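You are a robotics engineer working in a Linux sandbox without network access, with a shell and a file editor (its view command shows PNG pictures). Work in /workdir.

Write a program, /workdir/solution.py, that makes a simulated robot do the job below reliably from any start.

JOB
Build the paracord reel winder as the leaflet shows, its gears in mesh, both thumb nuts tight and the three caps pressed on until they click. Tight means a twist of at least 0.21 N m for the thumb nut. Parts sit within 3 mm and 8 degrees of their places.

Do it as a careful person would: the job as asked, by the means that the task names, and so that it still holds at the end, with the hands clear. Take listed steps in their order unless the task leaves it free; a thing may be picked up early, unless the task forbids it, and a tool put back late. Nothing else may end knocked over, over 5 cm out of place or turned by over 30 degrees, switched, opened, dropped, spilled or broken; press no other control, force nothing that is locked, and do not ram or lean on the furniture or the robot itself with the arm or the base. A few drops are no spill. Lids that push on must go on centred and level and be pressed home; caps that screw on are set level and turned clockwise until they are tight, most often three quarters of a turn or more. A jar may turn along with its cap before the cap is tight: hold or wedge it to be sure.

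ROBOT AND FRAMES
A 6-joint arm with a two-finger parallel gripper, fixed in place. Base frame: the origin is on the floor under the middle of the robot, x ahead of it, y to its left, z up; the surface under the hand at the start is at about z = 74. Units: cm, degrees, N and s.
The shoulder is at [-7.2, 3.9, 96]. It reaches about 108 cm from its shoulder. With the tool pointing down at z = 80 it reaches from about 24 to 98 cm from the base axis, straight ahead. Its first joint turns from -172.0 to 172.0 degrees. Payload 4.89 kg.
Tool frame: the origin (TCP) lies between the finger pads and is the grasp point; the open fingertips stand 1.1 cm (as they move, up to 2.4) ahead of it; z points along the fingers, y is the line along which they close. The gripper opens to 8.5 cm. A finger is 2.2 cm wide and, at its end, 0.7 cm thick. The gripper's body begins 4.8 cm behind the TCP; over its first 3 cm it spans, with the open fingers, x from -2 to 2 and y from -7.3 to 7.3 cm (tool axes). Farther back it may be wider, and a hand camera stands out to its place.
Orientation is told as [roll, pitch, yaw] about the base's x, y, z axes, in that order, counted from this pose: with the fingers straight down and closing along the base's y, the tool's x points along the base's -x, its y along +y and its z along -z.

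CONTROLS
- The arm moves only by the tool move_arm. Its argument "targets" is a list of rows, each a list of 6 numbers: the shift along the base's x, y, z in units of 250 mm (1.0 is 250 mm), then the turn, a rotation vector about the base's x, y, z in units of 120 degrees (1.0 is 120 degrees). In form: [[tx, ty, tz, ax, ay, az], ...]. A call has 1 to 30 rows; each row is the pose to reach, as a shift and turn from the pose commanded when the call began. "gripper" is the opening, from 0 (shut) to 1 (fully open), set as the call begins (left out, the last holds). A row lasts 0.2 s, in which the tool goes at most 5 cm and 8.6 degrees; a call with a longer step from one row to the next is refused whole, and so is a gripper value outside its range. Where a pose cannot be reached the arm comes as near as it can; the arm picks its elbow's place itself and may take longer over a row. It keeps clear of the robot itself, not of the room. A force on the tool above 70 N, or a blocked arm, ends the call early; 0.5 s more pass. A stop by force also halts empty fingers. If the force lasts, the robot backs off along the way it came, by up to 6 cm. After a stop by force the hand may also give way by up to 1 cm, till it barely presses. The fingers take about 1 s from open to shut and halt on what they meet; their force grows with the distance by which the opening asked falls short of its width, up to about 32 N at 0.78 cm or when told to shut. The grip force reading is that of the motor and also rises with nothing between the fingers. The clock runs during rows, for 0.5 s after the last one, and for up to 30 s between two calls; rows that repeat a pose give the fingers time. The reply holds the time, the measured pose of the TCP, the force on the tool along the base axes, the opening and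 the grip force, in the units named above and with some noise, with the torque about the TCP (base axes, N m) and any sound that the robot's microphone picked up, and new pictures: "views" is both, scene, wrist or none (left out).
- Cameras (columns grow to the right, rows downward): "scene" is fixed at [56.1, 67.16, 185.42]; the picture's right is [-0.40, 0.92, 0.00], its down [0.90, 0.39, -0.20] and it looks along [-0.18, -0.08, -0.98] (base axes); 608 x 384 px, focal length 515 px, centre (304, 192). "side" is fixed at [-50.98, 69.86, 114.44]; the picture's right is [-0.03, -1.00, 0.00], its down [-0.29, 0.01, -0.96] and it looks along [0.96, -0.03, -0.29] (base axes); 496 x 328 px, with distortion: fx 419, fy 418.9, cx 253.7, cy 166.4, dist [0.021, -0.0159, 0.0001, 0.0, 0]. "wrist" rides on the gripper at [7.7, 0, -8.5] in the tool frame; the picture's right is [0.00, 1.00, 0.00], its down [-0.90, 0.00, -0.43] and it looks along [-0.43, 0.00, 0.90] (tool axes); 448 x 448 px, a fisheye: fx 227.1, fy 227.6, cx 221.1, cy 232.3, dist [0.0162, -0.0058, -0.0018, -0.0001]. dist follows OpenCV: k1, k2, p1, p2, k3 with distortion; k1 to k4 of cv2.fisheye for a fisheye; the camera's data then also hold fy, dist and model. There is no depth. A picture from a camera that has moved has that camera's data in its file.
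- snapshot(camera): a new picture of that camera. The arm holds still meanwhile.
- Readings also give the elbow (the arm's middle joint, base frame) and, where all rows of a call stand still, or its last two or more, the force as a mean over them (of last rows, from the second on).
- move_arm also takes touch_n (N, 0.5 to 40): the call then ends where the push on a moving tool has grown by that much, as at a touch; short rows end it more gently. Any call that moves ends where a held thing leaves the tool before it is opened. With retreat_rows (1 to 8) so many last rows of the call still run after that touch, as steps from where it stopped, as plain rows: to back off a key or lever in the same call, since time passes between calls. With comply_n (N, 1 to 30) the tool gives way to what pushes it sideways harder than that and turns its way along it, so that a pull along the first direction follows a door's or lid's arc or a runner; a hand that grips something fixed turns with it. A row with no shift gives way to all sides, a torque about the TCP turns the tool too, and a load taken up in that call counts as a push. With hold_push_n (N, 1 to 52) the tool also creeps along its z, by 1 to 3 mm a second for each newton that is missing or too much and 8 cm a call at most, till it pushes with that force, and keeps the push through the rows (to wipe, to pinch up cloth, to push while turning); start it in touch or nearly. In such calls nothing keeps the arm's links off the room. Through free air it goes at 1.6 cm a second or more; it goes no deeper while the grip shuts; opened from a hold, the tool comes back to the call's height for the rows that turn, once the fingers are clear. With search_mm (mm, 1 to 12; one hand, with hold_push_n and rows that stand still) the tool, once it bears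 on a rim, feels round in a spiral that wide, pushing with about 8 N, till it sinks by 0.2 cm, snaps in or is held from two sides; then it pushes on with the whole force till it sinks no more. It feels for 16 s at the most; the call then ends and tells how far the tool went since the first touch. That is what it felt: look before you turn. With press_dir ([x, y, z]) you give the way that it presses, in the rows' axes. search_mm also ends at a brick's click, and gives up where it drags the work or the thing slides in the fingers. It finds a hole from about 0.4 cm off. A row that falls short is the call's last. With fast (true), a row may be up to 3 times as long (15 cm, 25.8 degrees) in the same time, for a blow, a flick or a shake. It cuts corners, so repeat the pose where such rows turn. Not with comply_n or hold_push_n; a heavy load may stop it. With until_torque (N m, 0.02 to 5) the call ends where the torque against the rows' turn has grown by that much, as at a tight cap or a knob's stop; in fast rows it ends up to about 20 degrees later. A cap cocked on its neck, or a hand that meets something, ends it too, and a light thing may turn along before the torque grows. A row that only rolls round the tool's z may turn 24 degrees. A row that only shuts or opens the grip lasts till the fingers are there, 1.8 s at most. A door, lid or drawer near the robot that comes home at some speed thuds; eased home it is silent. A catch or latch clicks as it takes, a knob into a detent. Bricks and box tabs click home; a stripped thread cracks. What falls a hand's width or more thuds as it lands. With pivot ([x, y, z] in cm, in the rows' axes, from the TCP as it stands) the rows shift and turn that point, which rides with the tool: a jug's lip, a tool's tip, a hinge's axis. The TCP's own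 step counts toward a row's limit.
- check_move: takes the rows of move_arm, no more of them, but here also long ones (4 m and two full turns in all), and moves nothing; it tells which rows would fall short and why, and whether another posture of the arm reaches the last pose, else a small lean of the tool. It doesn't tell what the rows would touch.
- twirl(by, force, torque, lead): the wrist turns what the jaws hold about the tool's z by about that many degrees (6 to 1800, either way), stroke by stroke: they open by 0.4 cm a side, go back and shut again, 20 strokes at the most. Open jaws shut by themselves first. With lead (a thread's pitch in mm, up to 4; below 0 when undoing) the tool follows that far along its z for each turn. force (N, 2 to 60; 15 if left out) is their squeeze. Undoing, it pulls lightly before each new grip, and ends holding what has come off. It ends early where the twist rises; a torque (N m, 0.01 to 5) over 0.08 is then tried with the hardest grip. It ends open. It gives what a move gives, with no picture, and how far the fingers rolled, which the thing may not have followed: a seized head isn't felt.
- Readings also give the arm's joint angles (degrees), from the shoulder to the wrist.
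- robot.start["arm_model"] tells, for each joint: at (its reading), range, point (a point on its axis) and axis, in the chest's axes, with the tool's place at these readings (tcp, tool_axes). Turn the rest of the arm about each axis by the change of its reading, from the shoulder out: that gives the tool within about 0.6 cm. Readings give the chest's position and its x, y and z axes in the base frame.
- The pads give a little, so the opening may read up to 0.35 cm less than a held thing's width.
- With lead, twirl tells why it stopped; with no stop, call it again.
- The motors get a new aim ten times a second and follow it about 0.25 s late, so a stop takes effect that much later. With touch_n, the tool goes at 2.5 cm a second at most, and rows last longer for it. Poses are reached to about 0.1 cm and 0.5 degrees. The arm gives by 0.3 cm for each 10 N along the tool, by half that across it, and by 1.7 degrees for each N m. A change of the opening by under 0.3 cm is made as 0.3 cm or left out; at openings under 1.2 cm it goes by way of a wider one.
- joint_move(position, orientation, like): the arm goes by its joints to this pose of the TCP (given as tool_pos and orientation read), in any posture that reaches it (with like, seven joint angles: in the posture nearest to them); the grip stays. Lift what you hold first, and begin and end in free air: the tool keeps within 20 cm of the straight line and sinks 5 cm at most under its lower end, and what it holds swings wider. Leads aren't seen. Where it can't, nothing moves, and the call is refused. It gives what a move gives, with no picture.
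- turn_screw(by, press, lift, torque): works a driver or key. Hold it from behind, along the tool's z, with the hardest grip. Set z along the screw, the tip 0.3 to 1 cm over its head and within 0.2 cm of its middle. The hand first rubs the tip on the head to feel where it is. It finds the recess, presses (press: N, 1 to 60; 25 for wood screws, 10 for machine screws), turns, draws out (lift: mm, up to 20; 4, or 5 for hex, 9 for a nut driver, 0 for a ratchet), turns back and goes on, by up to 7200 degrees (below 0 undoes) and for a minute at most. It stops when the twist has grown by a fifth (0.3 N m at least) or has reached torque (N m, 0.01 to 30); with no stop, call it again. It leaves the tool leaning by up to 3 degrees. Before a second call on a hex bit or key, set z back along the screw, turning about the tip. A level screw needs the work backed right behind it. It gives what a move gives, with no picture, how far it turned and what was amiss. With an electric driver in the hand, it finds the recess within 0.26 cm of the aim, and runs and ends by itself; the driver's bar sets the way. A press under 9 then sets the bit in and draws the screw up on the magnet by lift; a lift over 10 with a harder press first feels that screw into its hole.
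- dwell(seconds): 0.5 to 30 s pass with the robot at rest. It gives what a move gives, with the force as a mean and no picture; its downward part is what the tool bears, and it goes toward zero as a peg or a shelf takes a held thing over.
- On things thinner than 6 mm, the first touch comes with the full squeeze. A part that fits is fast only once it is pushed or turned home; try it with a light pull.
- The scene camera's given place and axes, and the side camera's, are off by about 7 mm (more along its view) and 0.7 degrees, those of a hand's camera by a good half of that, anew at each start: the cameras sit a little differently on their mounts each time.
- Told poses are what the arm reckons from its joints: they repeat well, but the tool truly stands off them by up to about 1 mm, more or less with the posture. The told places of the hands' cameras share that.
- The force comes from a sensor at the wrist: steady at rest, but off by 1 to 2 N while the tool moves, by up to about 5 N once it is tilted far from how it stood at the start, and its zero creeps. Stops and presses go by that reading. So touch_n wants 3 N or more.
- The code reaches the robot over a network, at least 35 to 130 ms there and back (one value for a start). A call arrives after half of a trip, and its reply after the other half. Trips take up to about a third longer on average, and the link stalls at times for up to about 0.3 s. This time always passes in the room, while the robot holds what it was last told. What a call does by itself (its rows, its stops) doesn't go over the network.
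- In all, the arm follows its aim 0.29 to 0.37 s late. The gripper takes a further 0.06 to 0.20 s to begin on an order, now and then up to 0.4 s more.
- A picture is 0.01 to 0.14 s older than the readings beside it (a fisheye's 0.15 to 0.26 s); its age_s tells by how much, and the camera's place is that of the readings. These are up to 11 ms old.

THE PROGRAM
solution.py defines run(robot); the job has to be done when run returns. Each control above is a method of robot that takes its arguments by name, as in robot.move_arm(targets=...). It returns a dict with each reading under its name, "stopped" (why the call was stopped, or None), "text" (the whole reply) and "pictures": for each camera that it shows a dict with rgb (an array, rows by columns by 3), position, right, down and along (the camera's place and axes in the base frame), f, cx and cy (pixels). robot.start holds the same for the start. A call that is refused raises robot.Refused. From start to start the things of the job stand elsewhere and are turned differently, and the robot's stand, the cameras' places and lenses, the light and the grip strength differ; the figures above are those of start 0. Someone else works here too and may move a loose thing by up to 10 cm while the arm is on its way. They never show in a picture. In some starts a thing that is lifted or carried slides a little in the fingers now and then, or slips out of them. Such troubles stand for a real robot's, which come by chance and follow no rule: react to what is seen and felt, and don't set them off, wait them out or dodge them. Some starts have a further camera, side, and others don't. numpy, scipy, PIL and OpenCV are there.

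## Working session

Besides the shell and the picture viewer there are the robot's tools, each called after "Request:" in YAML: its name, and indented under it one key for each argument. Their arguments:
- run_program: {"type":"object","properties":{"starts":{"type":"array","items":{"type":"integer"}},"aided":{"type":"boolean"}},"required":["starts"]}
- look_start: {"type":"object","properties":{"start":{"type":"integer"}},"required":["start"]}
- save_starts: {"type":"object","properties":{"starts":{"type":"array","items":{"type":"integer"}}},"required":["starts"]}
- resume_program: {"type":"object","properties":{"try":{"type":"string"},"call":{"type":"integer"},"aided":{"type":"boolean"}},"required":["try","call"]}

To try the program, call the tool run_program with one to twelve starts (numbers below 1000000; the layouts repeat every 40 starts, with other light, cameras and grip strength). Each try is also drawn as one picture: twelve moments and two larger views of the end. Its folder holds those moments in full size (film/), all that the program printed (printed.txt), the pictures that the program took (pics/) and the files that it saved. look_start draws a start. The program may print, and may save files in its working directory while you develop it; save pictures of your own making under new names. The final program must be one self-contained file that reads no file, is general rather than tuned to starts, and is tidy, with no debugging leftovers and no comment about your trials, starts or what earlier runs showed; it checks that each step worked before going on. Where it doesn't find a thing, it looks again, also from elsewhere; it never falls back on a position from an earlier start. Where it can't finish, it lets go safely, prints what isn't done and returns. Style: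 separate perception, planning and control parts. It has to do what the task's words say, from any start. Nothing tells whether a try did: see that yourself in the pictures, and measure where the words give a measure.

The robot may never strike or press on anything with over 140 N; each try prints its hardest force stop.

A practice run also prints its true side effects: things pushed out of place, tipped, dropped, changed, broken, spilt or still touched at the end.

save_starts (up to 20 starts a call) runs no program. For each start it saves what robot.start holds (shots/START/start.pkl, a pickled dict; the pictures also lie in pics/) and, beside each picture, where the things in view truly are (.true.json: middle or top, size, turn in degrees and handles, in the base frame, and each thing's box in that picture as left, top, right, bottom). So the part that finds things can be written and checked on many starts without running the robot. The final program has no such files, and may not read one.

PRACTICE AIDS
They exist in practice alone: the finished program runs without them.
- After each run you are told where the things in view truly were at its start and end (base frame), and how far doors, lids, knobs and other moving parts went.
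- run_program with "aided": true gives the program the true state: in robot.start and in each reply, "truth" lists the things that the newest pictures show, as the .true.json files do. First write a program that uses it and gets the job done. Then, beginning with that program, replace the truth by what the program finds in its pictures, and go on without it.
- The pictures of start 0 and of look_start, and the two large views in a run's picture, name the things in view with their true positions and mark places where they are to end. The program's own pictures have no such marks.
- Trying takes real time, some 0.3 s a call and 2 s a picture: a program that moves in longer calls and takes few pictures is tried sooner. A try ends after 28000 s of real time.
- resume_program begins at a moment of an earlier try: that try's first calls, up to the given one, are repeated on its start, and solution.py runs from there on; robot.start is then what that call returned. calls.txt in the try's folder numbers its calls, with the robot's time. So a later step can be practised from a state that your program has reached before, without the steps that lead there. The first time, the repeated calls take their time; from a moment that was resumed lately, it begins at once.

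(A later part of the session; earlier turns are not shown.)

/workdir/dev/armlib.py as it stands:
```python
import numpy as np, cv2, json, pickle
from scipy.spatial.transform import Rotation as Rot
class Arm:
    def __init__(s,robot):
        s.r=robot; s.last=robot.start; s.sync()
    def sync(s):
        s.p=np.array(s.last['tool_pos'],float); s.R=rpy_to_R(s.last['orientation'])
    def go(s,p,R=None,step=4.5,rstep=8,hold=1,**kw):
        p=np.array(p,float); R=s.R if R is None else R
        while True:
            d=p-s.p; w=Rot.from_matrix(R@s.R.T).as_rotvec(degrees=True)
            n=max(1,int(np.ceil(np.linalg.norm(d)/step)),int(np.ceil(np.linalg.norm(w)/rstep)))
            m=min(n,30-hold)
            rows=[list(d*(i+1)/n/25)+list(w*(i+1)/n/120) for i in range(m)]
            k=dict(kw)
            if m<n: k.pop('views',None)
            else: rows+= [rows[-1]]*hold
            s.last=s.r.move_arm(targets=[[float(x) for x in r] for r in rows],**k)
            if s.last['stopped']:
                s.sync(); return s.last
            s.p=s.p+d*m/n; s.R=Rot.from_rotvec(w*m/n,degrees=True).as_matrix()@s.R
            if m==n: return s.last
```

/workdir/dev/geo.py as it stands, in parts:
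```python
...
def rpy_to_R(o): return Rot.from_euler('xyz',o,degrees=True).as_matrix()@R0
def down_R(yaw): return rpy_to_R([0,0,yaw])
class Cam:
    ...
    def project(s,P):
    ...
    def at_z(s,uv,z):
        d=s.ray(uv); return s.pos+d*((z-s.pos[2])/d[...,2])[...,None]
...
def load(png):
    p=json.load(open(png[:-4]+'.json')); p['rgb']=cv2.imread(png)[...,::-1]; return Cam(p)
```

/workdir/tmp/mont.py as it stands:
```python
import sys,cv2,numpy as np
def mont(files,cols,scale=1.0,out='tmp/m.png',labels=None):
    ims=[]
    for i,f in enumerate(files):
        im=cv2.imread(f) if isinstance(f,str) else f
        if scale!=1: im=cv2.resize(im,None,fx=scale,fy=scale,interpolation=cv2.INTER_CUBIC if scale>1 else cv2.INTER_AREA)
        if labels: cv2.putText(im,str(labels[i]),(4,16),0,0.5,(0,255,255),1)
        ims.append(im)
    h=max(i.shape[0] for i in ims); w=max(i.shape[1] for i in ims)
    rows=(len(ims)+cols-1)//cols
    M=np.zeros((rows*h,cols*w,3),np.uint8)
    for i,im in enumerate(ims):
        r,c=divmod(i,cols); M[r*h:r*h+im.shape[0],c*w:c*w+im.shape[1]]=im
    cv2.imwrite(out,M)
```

View /workdir/tmp/m.png

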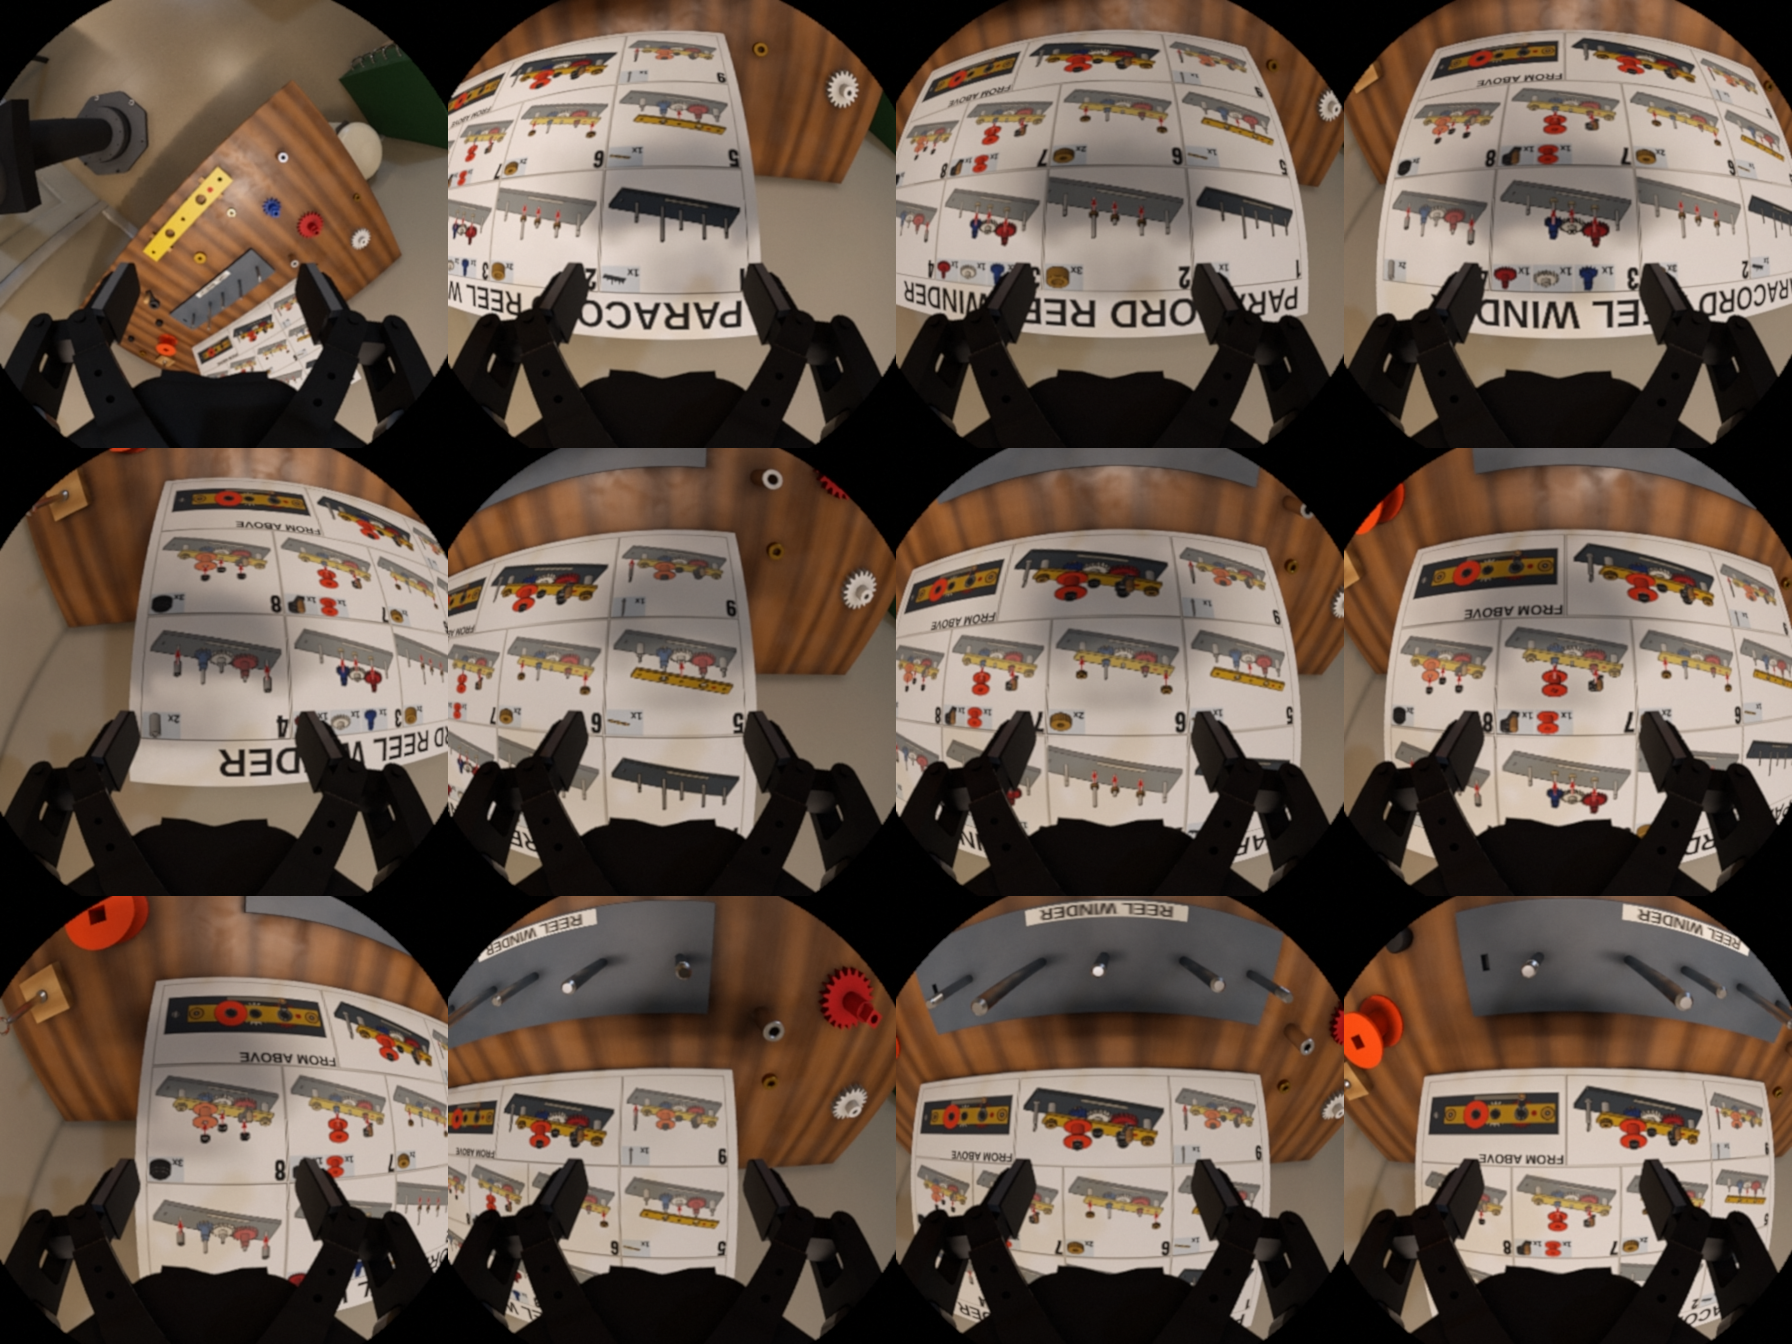

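View /workdir/tmp/m2.png

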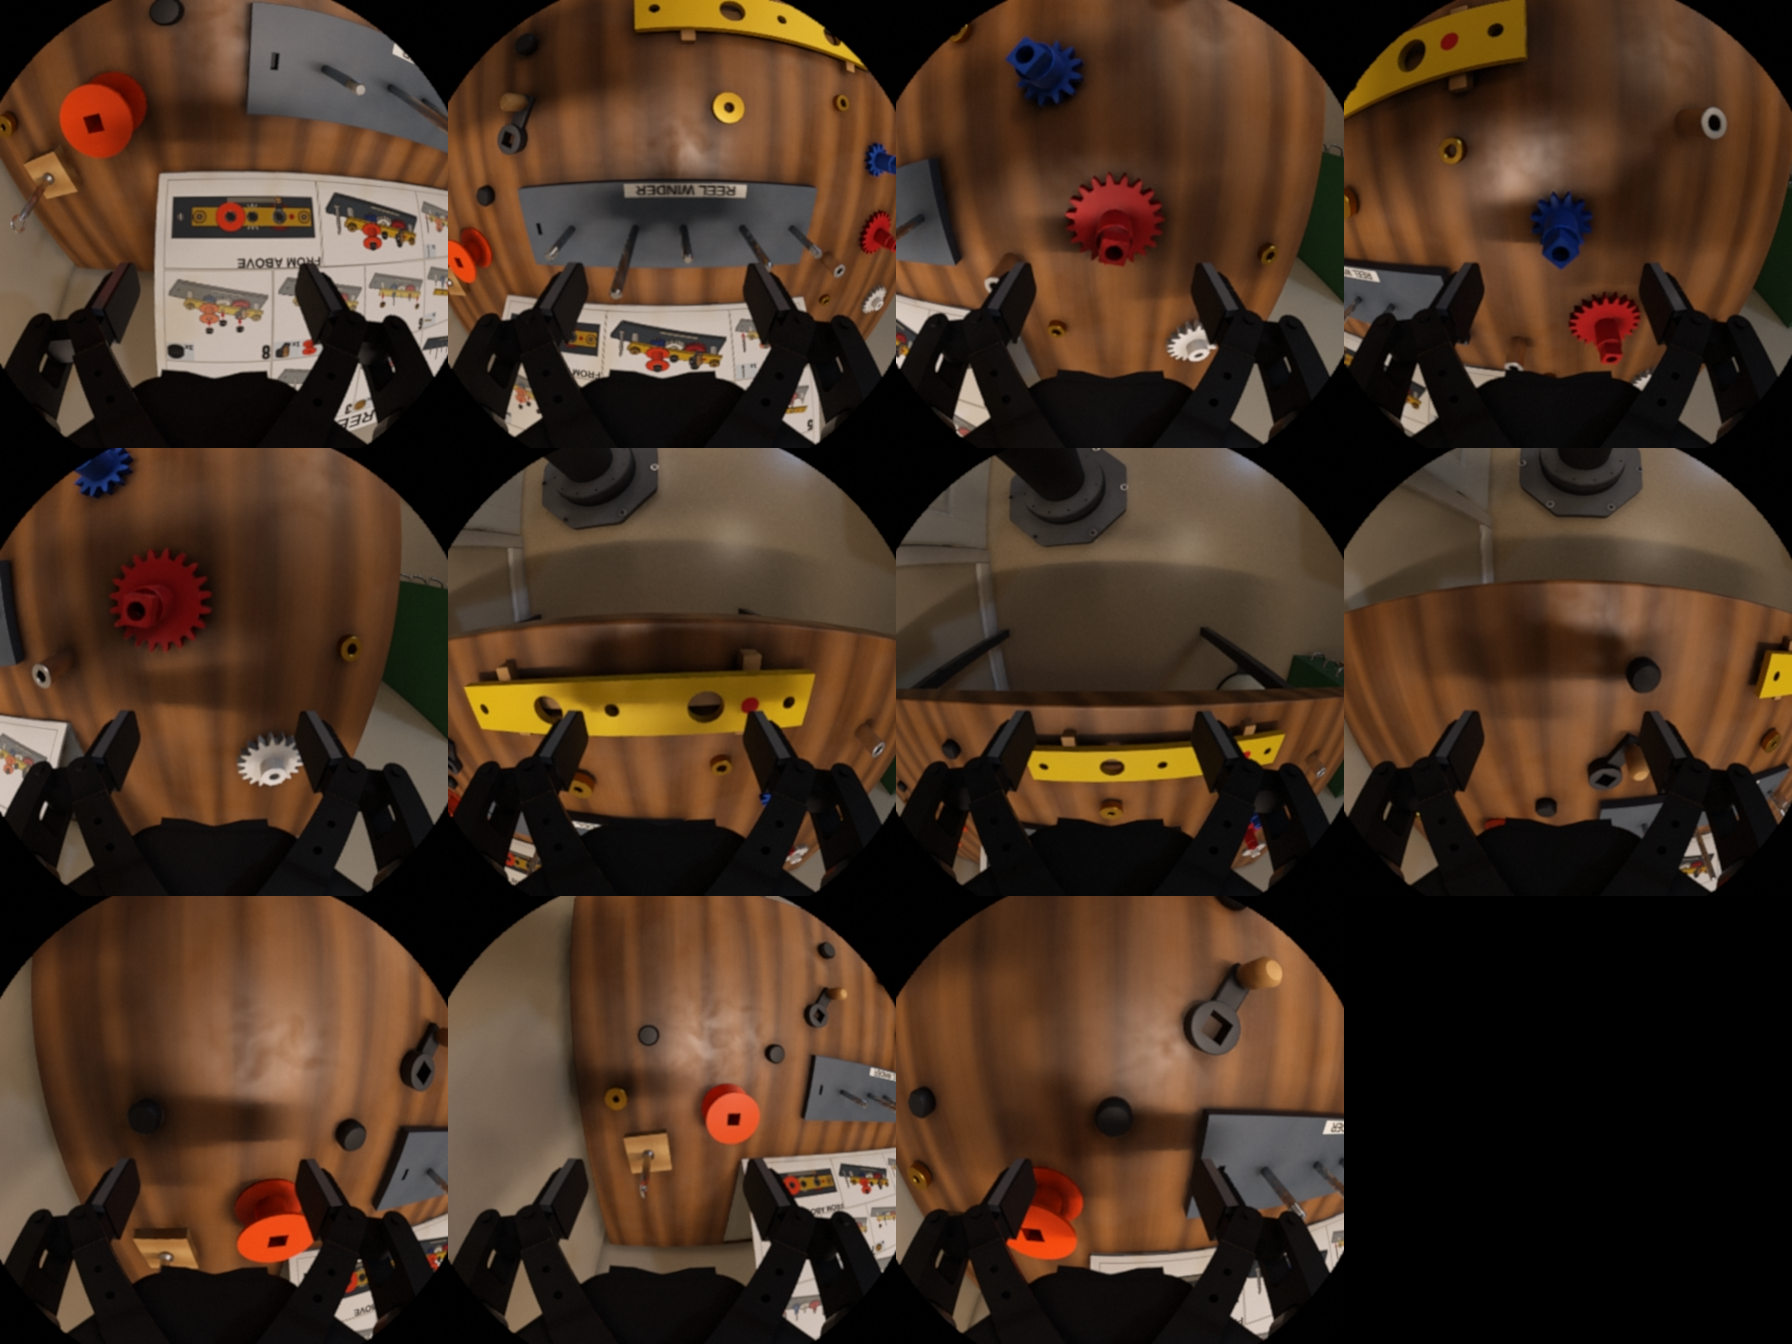

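```bash
cd /workdir; python3 - <<'E'
import sys,glob; sys.path.insert(0,'/workdir/dev'); sys.path.insert(0,'tmp')
from geo import *
from mont import *
f=sorted(glob.glob('runs/004_start0/pics/*wrist.png'))[1:13]
BL=np.array([36.05,79.9,74]); BR=np.array([66.0,50.4,74]); up=np.array([10.85,11.1,27.])
ims=[]
i=0
for v in (0.75,0.47,0.2):
    for u in (0.15,0.38,0.62,0.85):
        c=load(f[i]); i+=1
        U,V=np.meshgrid(np.linspace(u-0.16,u+0.16,480),np.linspace(v+0.17,v-0.19,400))
        P=BL+(BR-BL)*U[...,None]+up*V[...,None]
        uv=c.project(P).astype(np.float32)
        im=cv2.remap(np.ascontiguousarray(c.rgb[...,::-1]),uv[...,0],uv[...,1],cv2.INTER_LANCZOS4)
        ims.append(cv2.convertScaleAbs(im,alpha=1.3))
mont(ims,4,1,'tmp/m.png')
E
```

```text
(no output)
```

View /workdir/tmp/m.png

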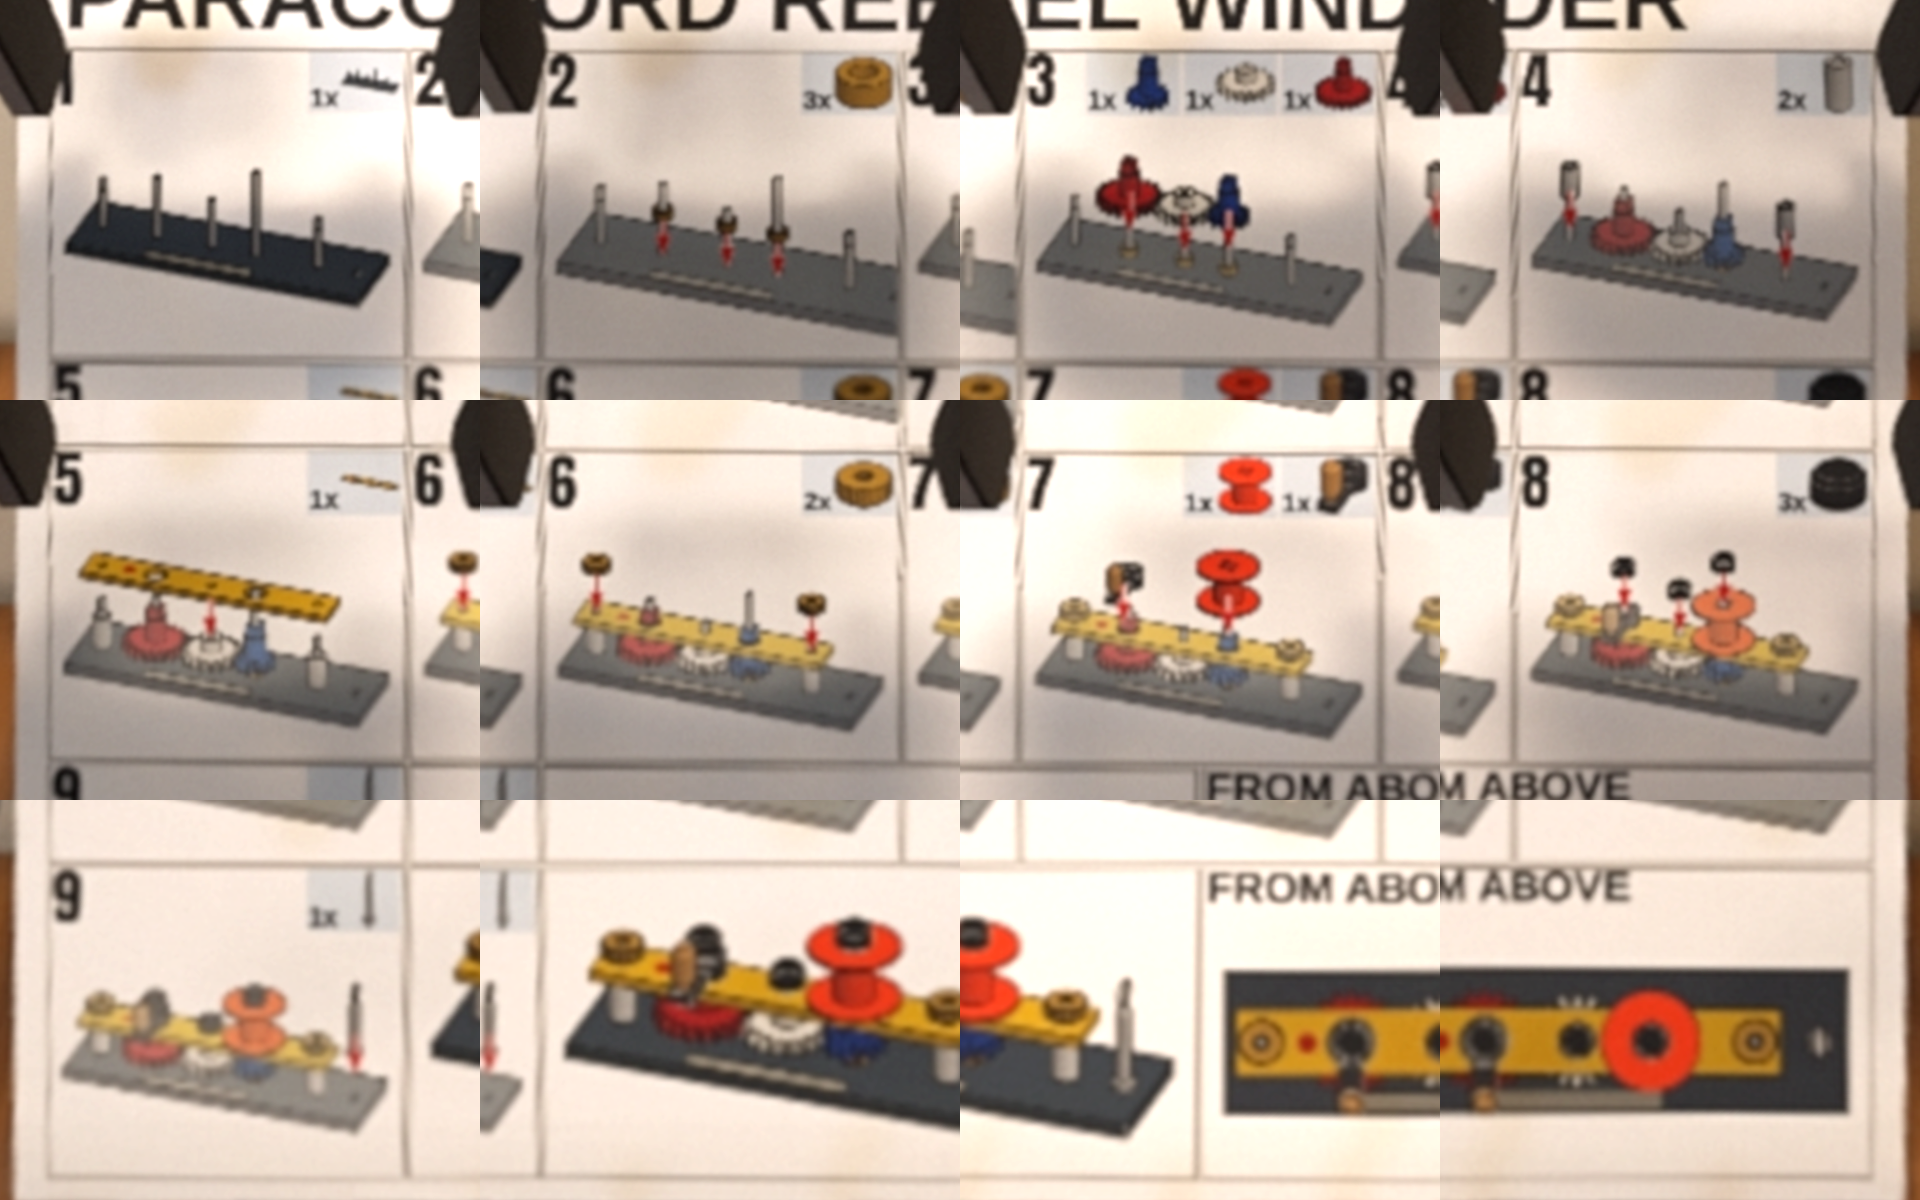

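View /workdir/runs/004_start0/film.png

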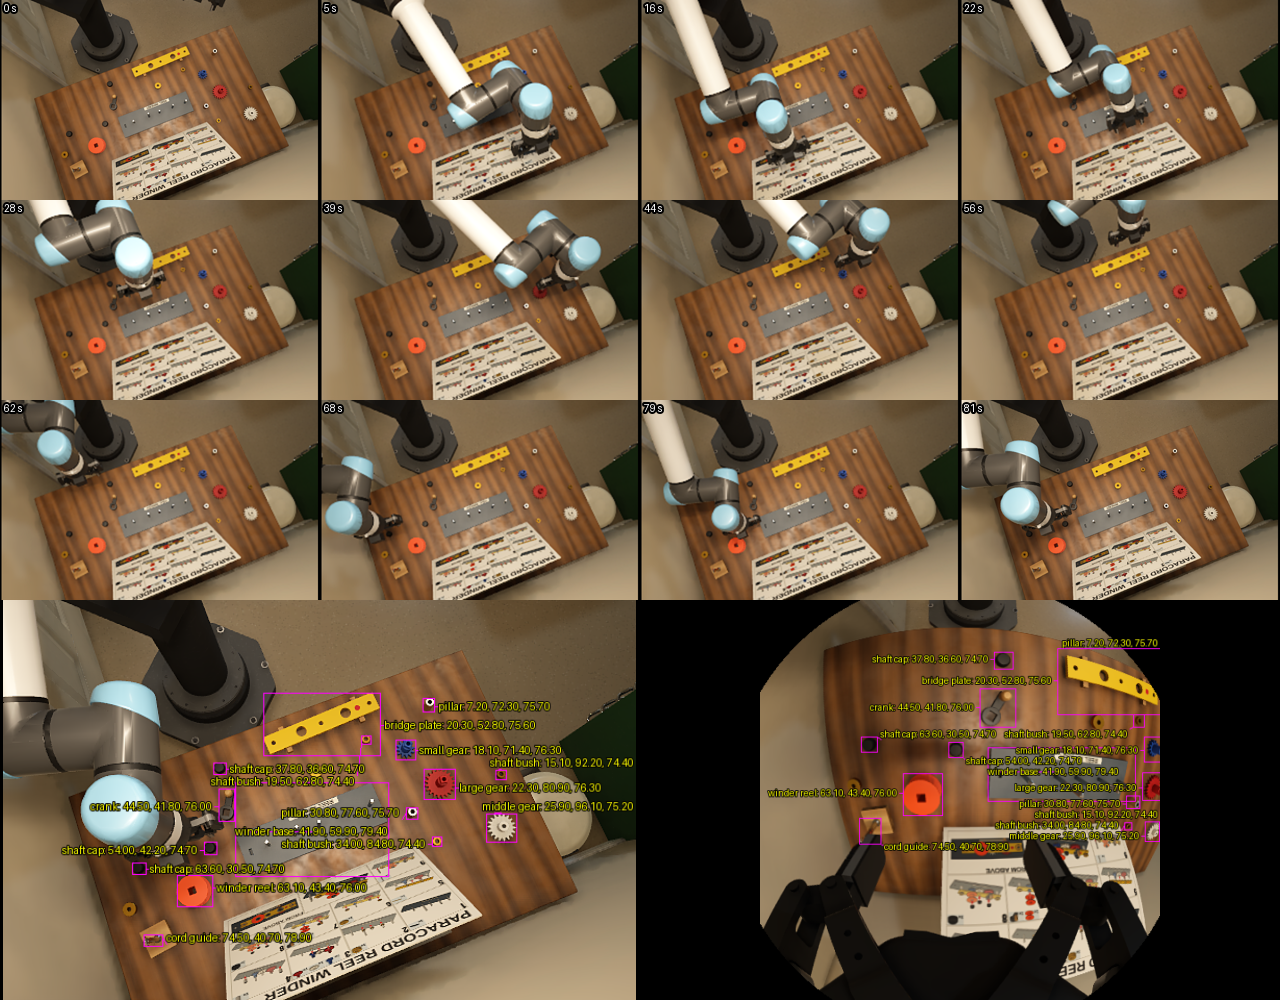

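```bash
cd /workdir
python3 - <<'E'
import sys; sys.path.insert(0,'/workdir/dev')
from geo import *
s=load('/workdir/shots/0/pics/000_scene.png')
print(s.at_z(np.array([[121,297],[300.5,164]]),75))
import collections
D=collections.defaultdict(list)
for i in range(40):
    T={}
    for c in ('scene','wrist','side'):
        t=json.load(open(f'/workdir/shots/{i}/pics/000_{c}.true.json'))
        for th in t['things']: T[(th['name'],tuple(th['centre']))]=th
    for th in T.values():
        D[th['name']].append(np.hypot(th['centre'][0]-6,th['centre'][1]))
        if th['tilt']: print(i,th)
    d=pickle.load(open(f'/workdir/shots/{i}/start.pkl','rb'))
    if i<4: print(d['arm_model']['point'][0])
for k,v in D.items(): print(k,np.round(np.sort(v)[:3]),np.round(np.sort(v)[-6:],1))
E
cat > dev/ex2.py <<'E'
def run(robot):
    a=Arm(robot)
    off=np.array([7.7,0,-8.4])
    def go(p,R,**k):
        r=a.go(p,R,**k)
        if np.linalg.norm(np.array(r['tool_pos'])-a.p)>0.5 or r['stopped']:
            print('SHORT',p,r['text']); a.sync()
        return r
    def view(P,yaw,tilt,ang,dist,safe=93,**k):
        R=rpy_to_R([0,-tilt,yaw])
        h=np.array([np.cos(np.radians(yaw)),np.sin(np.radians(yaw)),0])
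        c=np.array(P)-dist*(h*np.sin(np.radians(ang))-np.array([0,0,1])*np.cos(np.radians(ang)))
        p=c-R@off
        if safe:
            if a.p[2]<safe: go([a.p[0],a.p[1],safe],a.R)
            go([p[0],p[1],max(safe,p[2])],R)
        r=go(p,R,hold=3,views='wrist',**k); print('VIEW',P,yaw,tilt,ang,dist,r['tool_pos'],r['orientation'])
    print(robot.check_move(targets=[[0.6,1.4,-0.6,0,0,0]]))
    B=np.array([41.9,59.9,75]); ex=np.array([.7071,-.7071,0])
    go([35,55,100],down_R(45))
    for yaw,t,ang,d,u in ((45,0,0,23,0),(45,0,30,26,-8),(45,0,30,26,8),(-15,0,10,23,0),(-45,0,10,23,-5),(105,0,10,23,0),(135,0,10,23,5),(45,25,45,22,-7),(45,25,45,22,7),(45,40,65,19,0),(45,0,0,32,0)):
        view(B+ex*u,yaw,t,ang,d,safe=0)
    view(B+ex*13.5,135,0,0,17,safe=93)
    for P,yaw in (([22.3,80.9,76],75),([18.1,71.4,76],150),([25.9,96.1,75],30),([19.5,62.8,74.5],150),([7.2,72.3,76],90),([44.5,41.8,75],45),([63.1,43.4,76],20),([37.8,36.6,74.7],45),([30.9,54.6,74.7],0)):
        if P[1]<90: view(P,yaw,0,0,13.5)
        view(P,yaw,35,55,9.5)
    view([20.3,52.8,76],135,0,0,14); view([20.3,52.8,76],45,0,0,18); view([20.3,52.8,76],45,35,60,14)
    view([74.5,40.7,79],0,20,45,15,safe=97); view([74.5,40.7,79],-30,30,60,14,safe=97)
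    go([a.p[0],a.p[1],97],a.R)
    go([48,66,95],rpy_to_R([0,-25,45]))
    for g in (1,0.75,0.5,0.3,0.2,0.1,0):
        r=go(a.p,a.R,hold=6,gripper=g,views='both'); print(g,r['grip_width'],r['grip_force'])
E
cat dev/geo.py dev/armlib.py dev/ex2.py > solution.py
```

```text
[[71.65119764 32.00353852 75.        ]
 [30.13343648 54.94578632 75.        ]]
[6.0, 0.0, 0.0]
[6.0, 0.0, 0.0]
[6.0, 0.0, 0.0]
[6.0, 0.0, 0.0]
winder base [55. 63. 64.] [80.3 80.3 80.6 80.7 80.8 81.9]
shaft bush [30. 45. 46.] [ 93.4  95.5  96.2  98.2  99.3 100.8]
large gear [43. 46. 55.] [88.3 88.7 88.9 95.5 97.4 98. ]
middle gear [45. 51. 57.] [ 93.   93.4  94.1  95.1  98.1 100.3]
small gear [37. 53. 55.] [ 89.3  90.1  92.9  97.3  97.6 103.3]
pillar [32. 50. 51.] [ 89.7  94.9  96.5  97.5 100.2 101.1]
bridge plate [40. 44. 44.] [61.1 62.5 63.6 65.2 68.2 68.6]
crank [46. 48. 50.] [74.7 74.9 76.3 79.  79.  86.3]
winder reel [47. 51. 54.] [78.5 79.  81.4 83.1 85.  92.1]
cord guide [62. 65. 66.] [ 86.4  86.5  87.   87.3  94.4 103. ]
shaft cap [46. 47. 47.] [ 89.2  89.3  92.4  92.8 100.7 101.6]
```

Request:
run_program:
  starts: [0]

```text
start 0: the program ran to its end; ended at 194 s after 90 calls; force stops 0; side effects: none; picture: runs/005_start0/film.png
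truly, at the start (base frame, cm): winder base middle [41.9, 59.9, 79.4], turned -45.0 degrees; shaft bush middle [19.5, 62.8, 74.4], turned -129.0 degrees; large gear middle [22.3, 80.9, 76.3], turned 123.0 degrees; shaft bush middle [34.0, 84.8, 74.4], turned 54.0 degrees; middle gear middle [25.9, 96.1, 75.2], turned -149.0 degrees; shaft bush middle [15.1, 92.2, 74.4], turned 92.0 degrees; small gear middle [18.1, 71.4, 76.3], turned 90.0 degrees; pillar middle [7.2, 72.3, 75.7], turned 28.0 degrees; pillar middle [30.8, 77.6, 75.7], turned -57.0 degrees; bridge plate middle [20.3, 52.8, 75.6], turned -43.0 degrees; crank middle [44.5, 41.8, 76.0], turned 15.0 degrees; winder reel middle [63.1, 43.4, 76.0], turned 136.0 degrees; cord guide middle [74.5, 40.7, 78.9], turned -38.0 degrees; shaft cap middle [54.0, 42.2, 74.7], turned 172.0 degrees; shaft cap middle [63.6, 30.5, 74.7], turned 118.0 degrees; shaft cap middle [37.8, 36.6, 74.7], turned -146.0 degrees
truly, at the end (base frame, cm): winder base middle [41.9, 59.9, 79.4], turned -45.0 degrees; shaft bush middle [19.5, 62.8, 74.4], turned -129.0 degrees; large gear middle [22.3, 80.9, 76.3], turned 123.0 degrees; shaft bush middle [34.0, 84.8, 74.4], turned 54.0 degrees; middle gear middle [25.9, 96.1, 75.2], turned -149.0 degrees; shaft bush middle [15.1, 92.2, 74.4], turned 92.0 degrees; small gear middle [18.1, 71.4, 76.3], turned 90.0 degrees; pillar middle [7.2, 72.3, 75.7], turned 28.0 degrees; pillar middle [30.8, 77.6, 75.7], turned -57.0 degrees; bridge plate middle [20.3, 52.8, 75.6], turned -43.0 degrees; crank middle [38.1, 45.9, 76.0], turned -7.0 degrees; winder reel middle [63.1, 43.4, 76.0], turned 136.0 degrees; cord guide middle [74.5, 40.7, 78.9], turned -38.0 degrees; shaft cap middle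 [54.0, 42.2, 74.7], turned 172.0 degrees; shaft cap middle [63.6, 30.5, 74.7], turned 118.0 degrees; shaft cap middle [37.8, 36.6, 74.7], turned -146.0 degrees
 51.35, 86.22] [0.0, -24.9, 45.1]
VIEW [41.9 59.9 75. ] 45 40 65 19 [37.66, 55.63, 81.55] [0.1, -39.8, 45.0]
VIEW [41.9 59.9 75. ] 45 0 0 32 [47.33, 65.34, 98.61] [-0.2, 0.0, 45.0]
VIEW [51.44585 50.35415 75.     ] 135 0 0 17 [46.0, 55.74, 83.65] [0.0, -0.2, 134.9]
VIEW [22.3, 80.9, 76] 75 0 0 13.5 [24.26, 88.28, 81.09] [0.0, -0.1, 74.9]
VIEW [22.3, 80.9, 76] 75 35 55 9.5 [23.17, 84.11, 79.0] [0.1, -34.9, 74.9]
VIEW [18.1, 71.4, 76] 150 0 0 13.5 [11.41, 75.25, 81.13] [-0.2, 0.1, 150.0]
VIEW [18.1, 71.4, 76] 150 35 55 9.5 [15.19, 73.05, 78.99] [0.4, -34.9, 149.7]
SHORT [28.79561516 97.77178419 77.98463753] time_s: 68.4
tool_pos: [28.59, 97.29, 78.0]
orientation: [0.2, -35.2, 31.6]
force: [-0.2, -0.5, 0.5]
mean force: [0.16, -0.35, 0.35]
wrist_torque: [0.06, -0.03, -0.02]
grip_width: 8.53
grip_force: 0.1
joint angles: [74.7, 83.6, 0.0, 17.6, 128.5, 113.1, 37.4]
elbow: [16.5, 40.89, 100.78]
joints allow a turn about the tool's z of: [130.0, -210.0]
chest position: [0.0, 0.01, 96.01]
chest axes: [[1.0, 0.0, 0.0], [0.0, 1.0, 0.0], [0.0, 0.0, 1.0]]
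VIEW [25.9, 96.1, 75] 30 35 55 9.5 [28.59, 97.29, 78.0] [0.2, -35.2, 31.6]
VIEW [19.5, 62.8, 74.5] 150 0 0 13.5 [12.88, 66.69, 79.58] [-0.2, 0.0, 149.8]
VIEW [19.5, 62.8, 74.5] 150 35 55 9.5 [16.59, 64.46, 77.48] [-0.2, -34.9, 149.9]
VIEW [7.2, 72.3, 76] 90 0 0 13.5 [7.18, 80.01, 81.04] [0.1, 0.1, 89.8]
VIEW [7.2, 72.3, 76] 90 35 55 9.5 [7.19, 75.62, 78.98] [0.0, -35.0, 89.7]
VIEW [44.5, 41.8, 75] 45 0 0 13.5 [49.92, 47.22, 80.08] [-0.1, 0.2, 45.0]
VIEW [44.5, 41.8, 75] 45 35 55 9.5 [46.81, 44.18, 77.93] [-0.2, -34.8, 45.0]
VIEW [63.1, 43.4, 76] 20 0 0 13.5 [70.35, 46.04, 81.04] [0.0, 0.0, 19.9]
VIEW [63.1, 43.4, 76] 20 35 55 9.5 [66.24, 44.57, 78.94] [-0.1, -35.0, 20.0]
VIEW [37.8, 36.6, 74.7] 45 0 0 13.5 [43.25, 42.11, 79.81] [-0.2, 0.0, 44.8]
VIEW [37.8, 36.6, 74.7] 45 35 55 9.5 [40.18, 39.0, 77.66] [0.0, -34.8, 44.7]
VIEW [30.9, 54.6, 74.7] 0 0 0 13.5 [38.59, 54.62, 79.78] [-0.1, 0.1, -0.2]
VIEW [30.9, 54.6, 74.7] 0 35 55 9.5 [34.2, 54.57, 77.66] [0.1, -35.1, -0.2]
VIEW [20.3, 52.8, 76] 135 0 0 14 [14.9, 58.27, 81.58] [-0.3, -0.1, 135.0]
VIEW [20.3, 52.8, 76] 45 0 0 18 [25.7, 58.27, 85.62] [0.0, 0.0, 45.1]
VIEW [20.3, 52.8, 76] 45 35 60 14 [19.6, 52.14, 80.51] [-0.1, -34.8, 44.9]
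VIEW [74.5, 40.7, 79] 0 20 45 15 [74.01, 40.7, 84.3] [-0.1, -19.9, 0.0]
VIEW [74.5, 40.7, 79] -30 30 60 14 [73.44, 41.36, 82.55] [-0.1, -30.0, -30.3]
1 8.53 0.0
0.75 6.43 0.1
0.5 4.25 0.0
0.3 2.52 0.0
0.2 1.73 0.0
0.1 0.88 0.1
0 0.0 25.9
```

```bash
cd /workdir; head -12 runs/005_start0/printed.txt | cut -c1-900; python3 -c "
import sys,glob; sys.path.insert(0,'tmp')
from mont import *
f=sorted(glob.glob('runs/005_start0/pics/*wrist.png'))[1:]
l=[x.split('/')[-1][:3] for x in f]
print(l)
mont(f[:12],4,1,'tmp/m.png',l[:12])
g=[cv2.convertScaleAbs(cv2.imread(x)[20:360,90:360],alpha=1.4) for x in f[12:]]
mont(g,7,1,'tmp/m2.png',l[12:])
"
```

```text
{'stopped': None, 'text': 'would fall short: row 1 (row 1: joint 3 at its end (1 is at the shoulder); short by 10.3 cm and 0.0 degrees; no clear posture reaches the last pose from here)', 'would fall short': 'row 1 (row 1: joint 3 at its end (1 is at the shoulder); short by 10.3 cm and 0.0 degrees; no clear posture reaches the last pose from here)', 'pictures': {}}
VIEW [41.9 59.9 75. ] 45 0 0 23 [47.34, 65.36, 89.55] [0.1, -0.1, 45.0]
VIEW [36.2432 65.5568 75.    ] 45 0 30 26 [32.51, 61.78, 89.17] [0.1, -0.1, 45.0]
VIEW [47.5568 54.2432 75.    ] 45 0 30 26 [43.81, 50.45, 89.11] [0.1, -0.1, 45.0]
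VIEW [41.9 59.9 75. ] -15 0 10 23 [45.46, 58.9, 89.27] [-0.1, 0.1, -15.1]
VIEW [38.3645 63.4355 75.    ] -45 0 10 23 [40.99, 60.79, 89.21] [-0.1, 0.1, -45.1]
VIEW [41.9 59.9 75. ] 105 0 10 23 [40.93, 63.48, 89.25] [0.0, 0.2, 104.7]
VIEW [45.4355 56.3645 75.    ] 135 0 10 23 [42.78, 58.99, 89.26] [0.1, 0.0, 134.9]
VIEW [36.9503 64.8497 75.    ] 45 25 45 22 [33.41, 61.26, 86.24] [0.0, -24.9, 45.1]
VIEW [46.8497 54.9503 75.    ] 45 25 45 22 [43.23, 51.35, 86.22] [0.0, -24.9, 45.1]
VIEW [41.9 59.9 75. ] 45 40 65 19 [37.66, 55.63, 81.55] [0.1, -39.8, 45.0]
VIEW [41.9 59.9 75. ] 45 0 0 32 [47.33, 65.34, 98.61] [-0.2, 0.0, 45.0]
['003', '004', '006', '007', '009', '010', '012', '013', '015', '016', '017', '020', '024', '028', '032', '036', '041', '045', '049', '053', '057', '061', '065', '069', '072', '076', '080', '084', '087', '091', '095', '099', '102', '106', '110', '111', '112', '113', '114', '115', '116']
```

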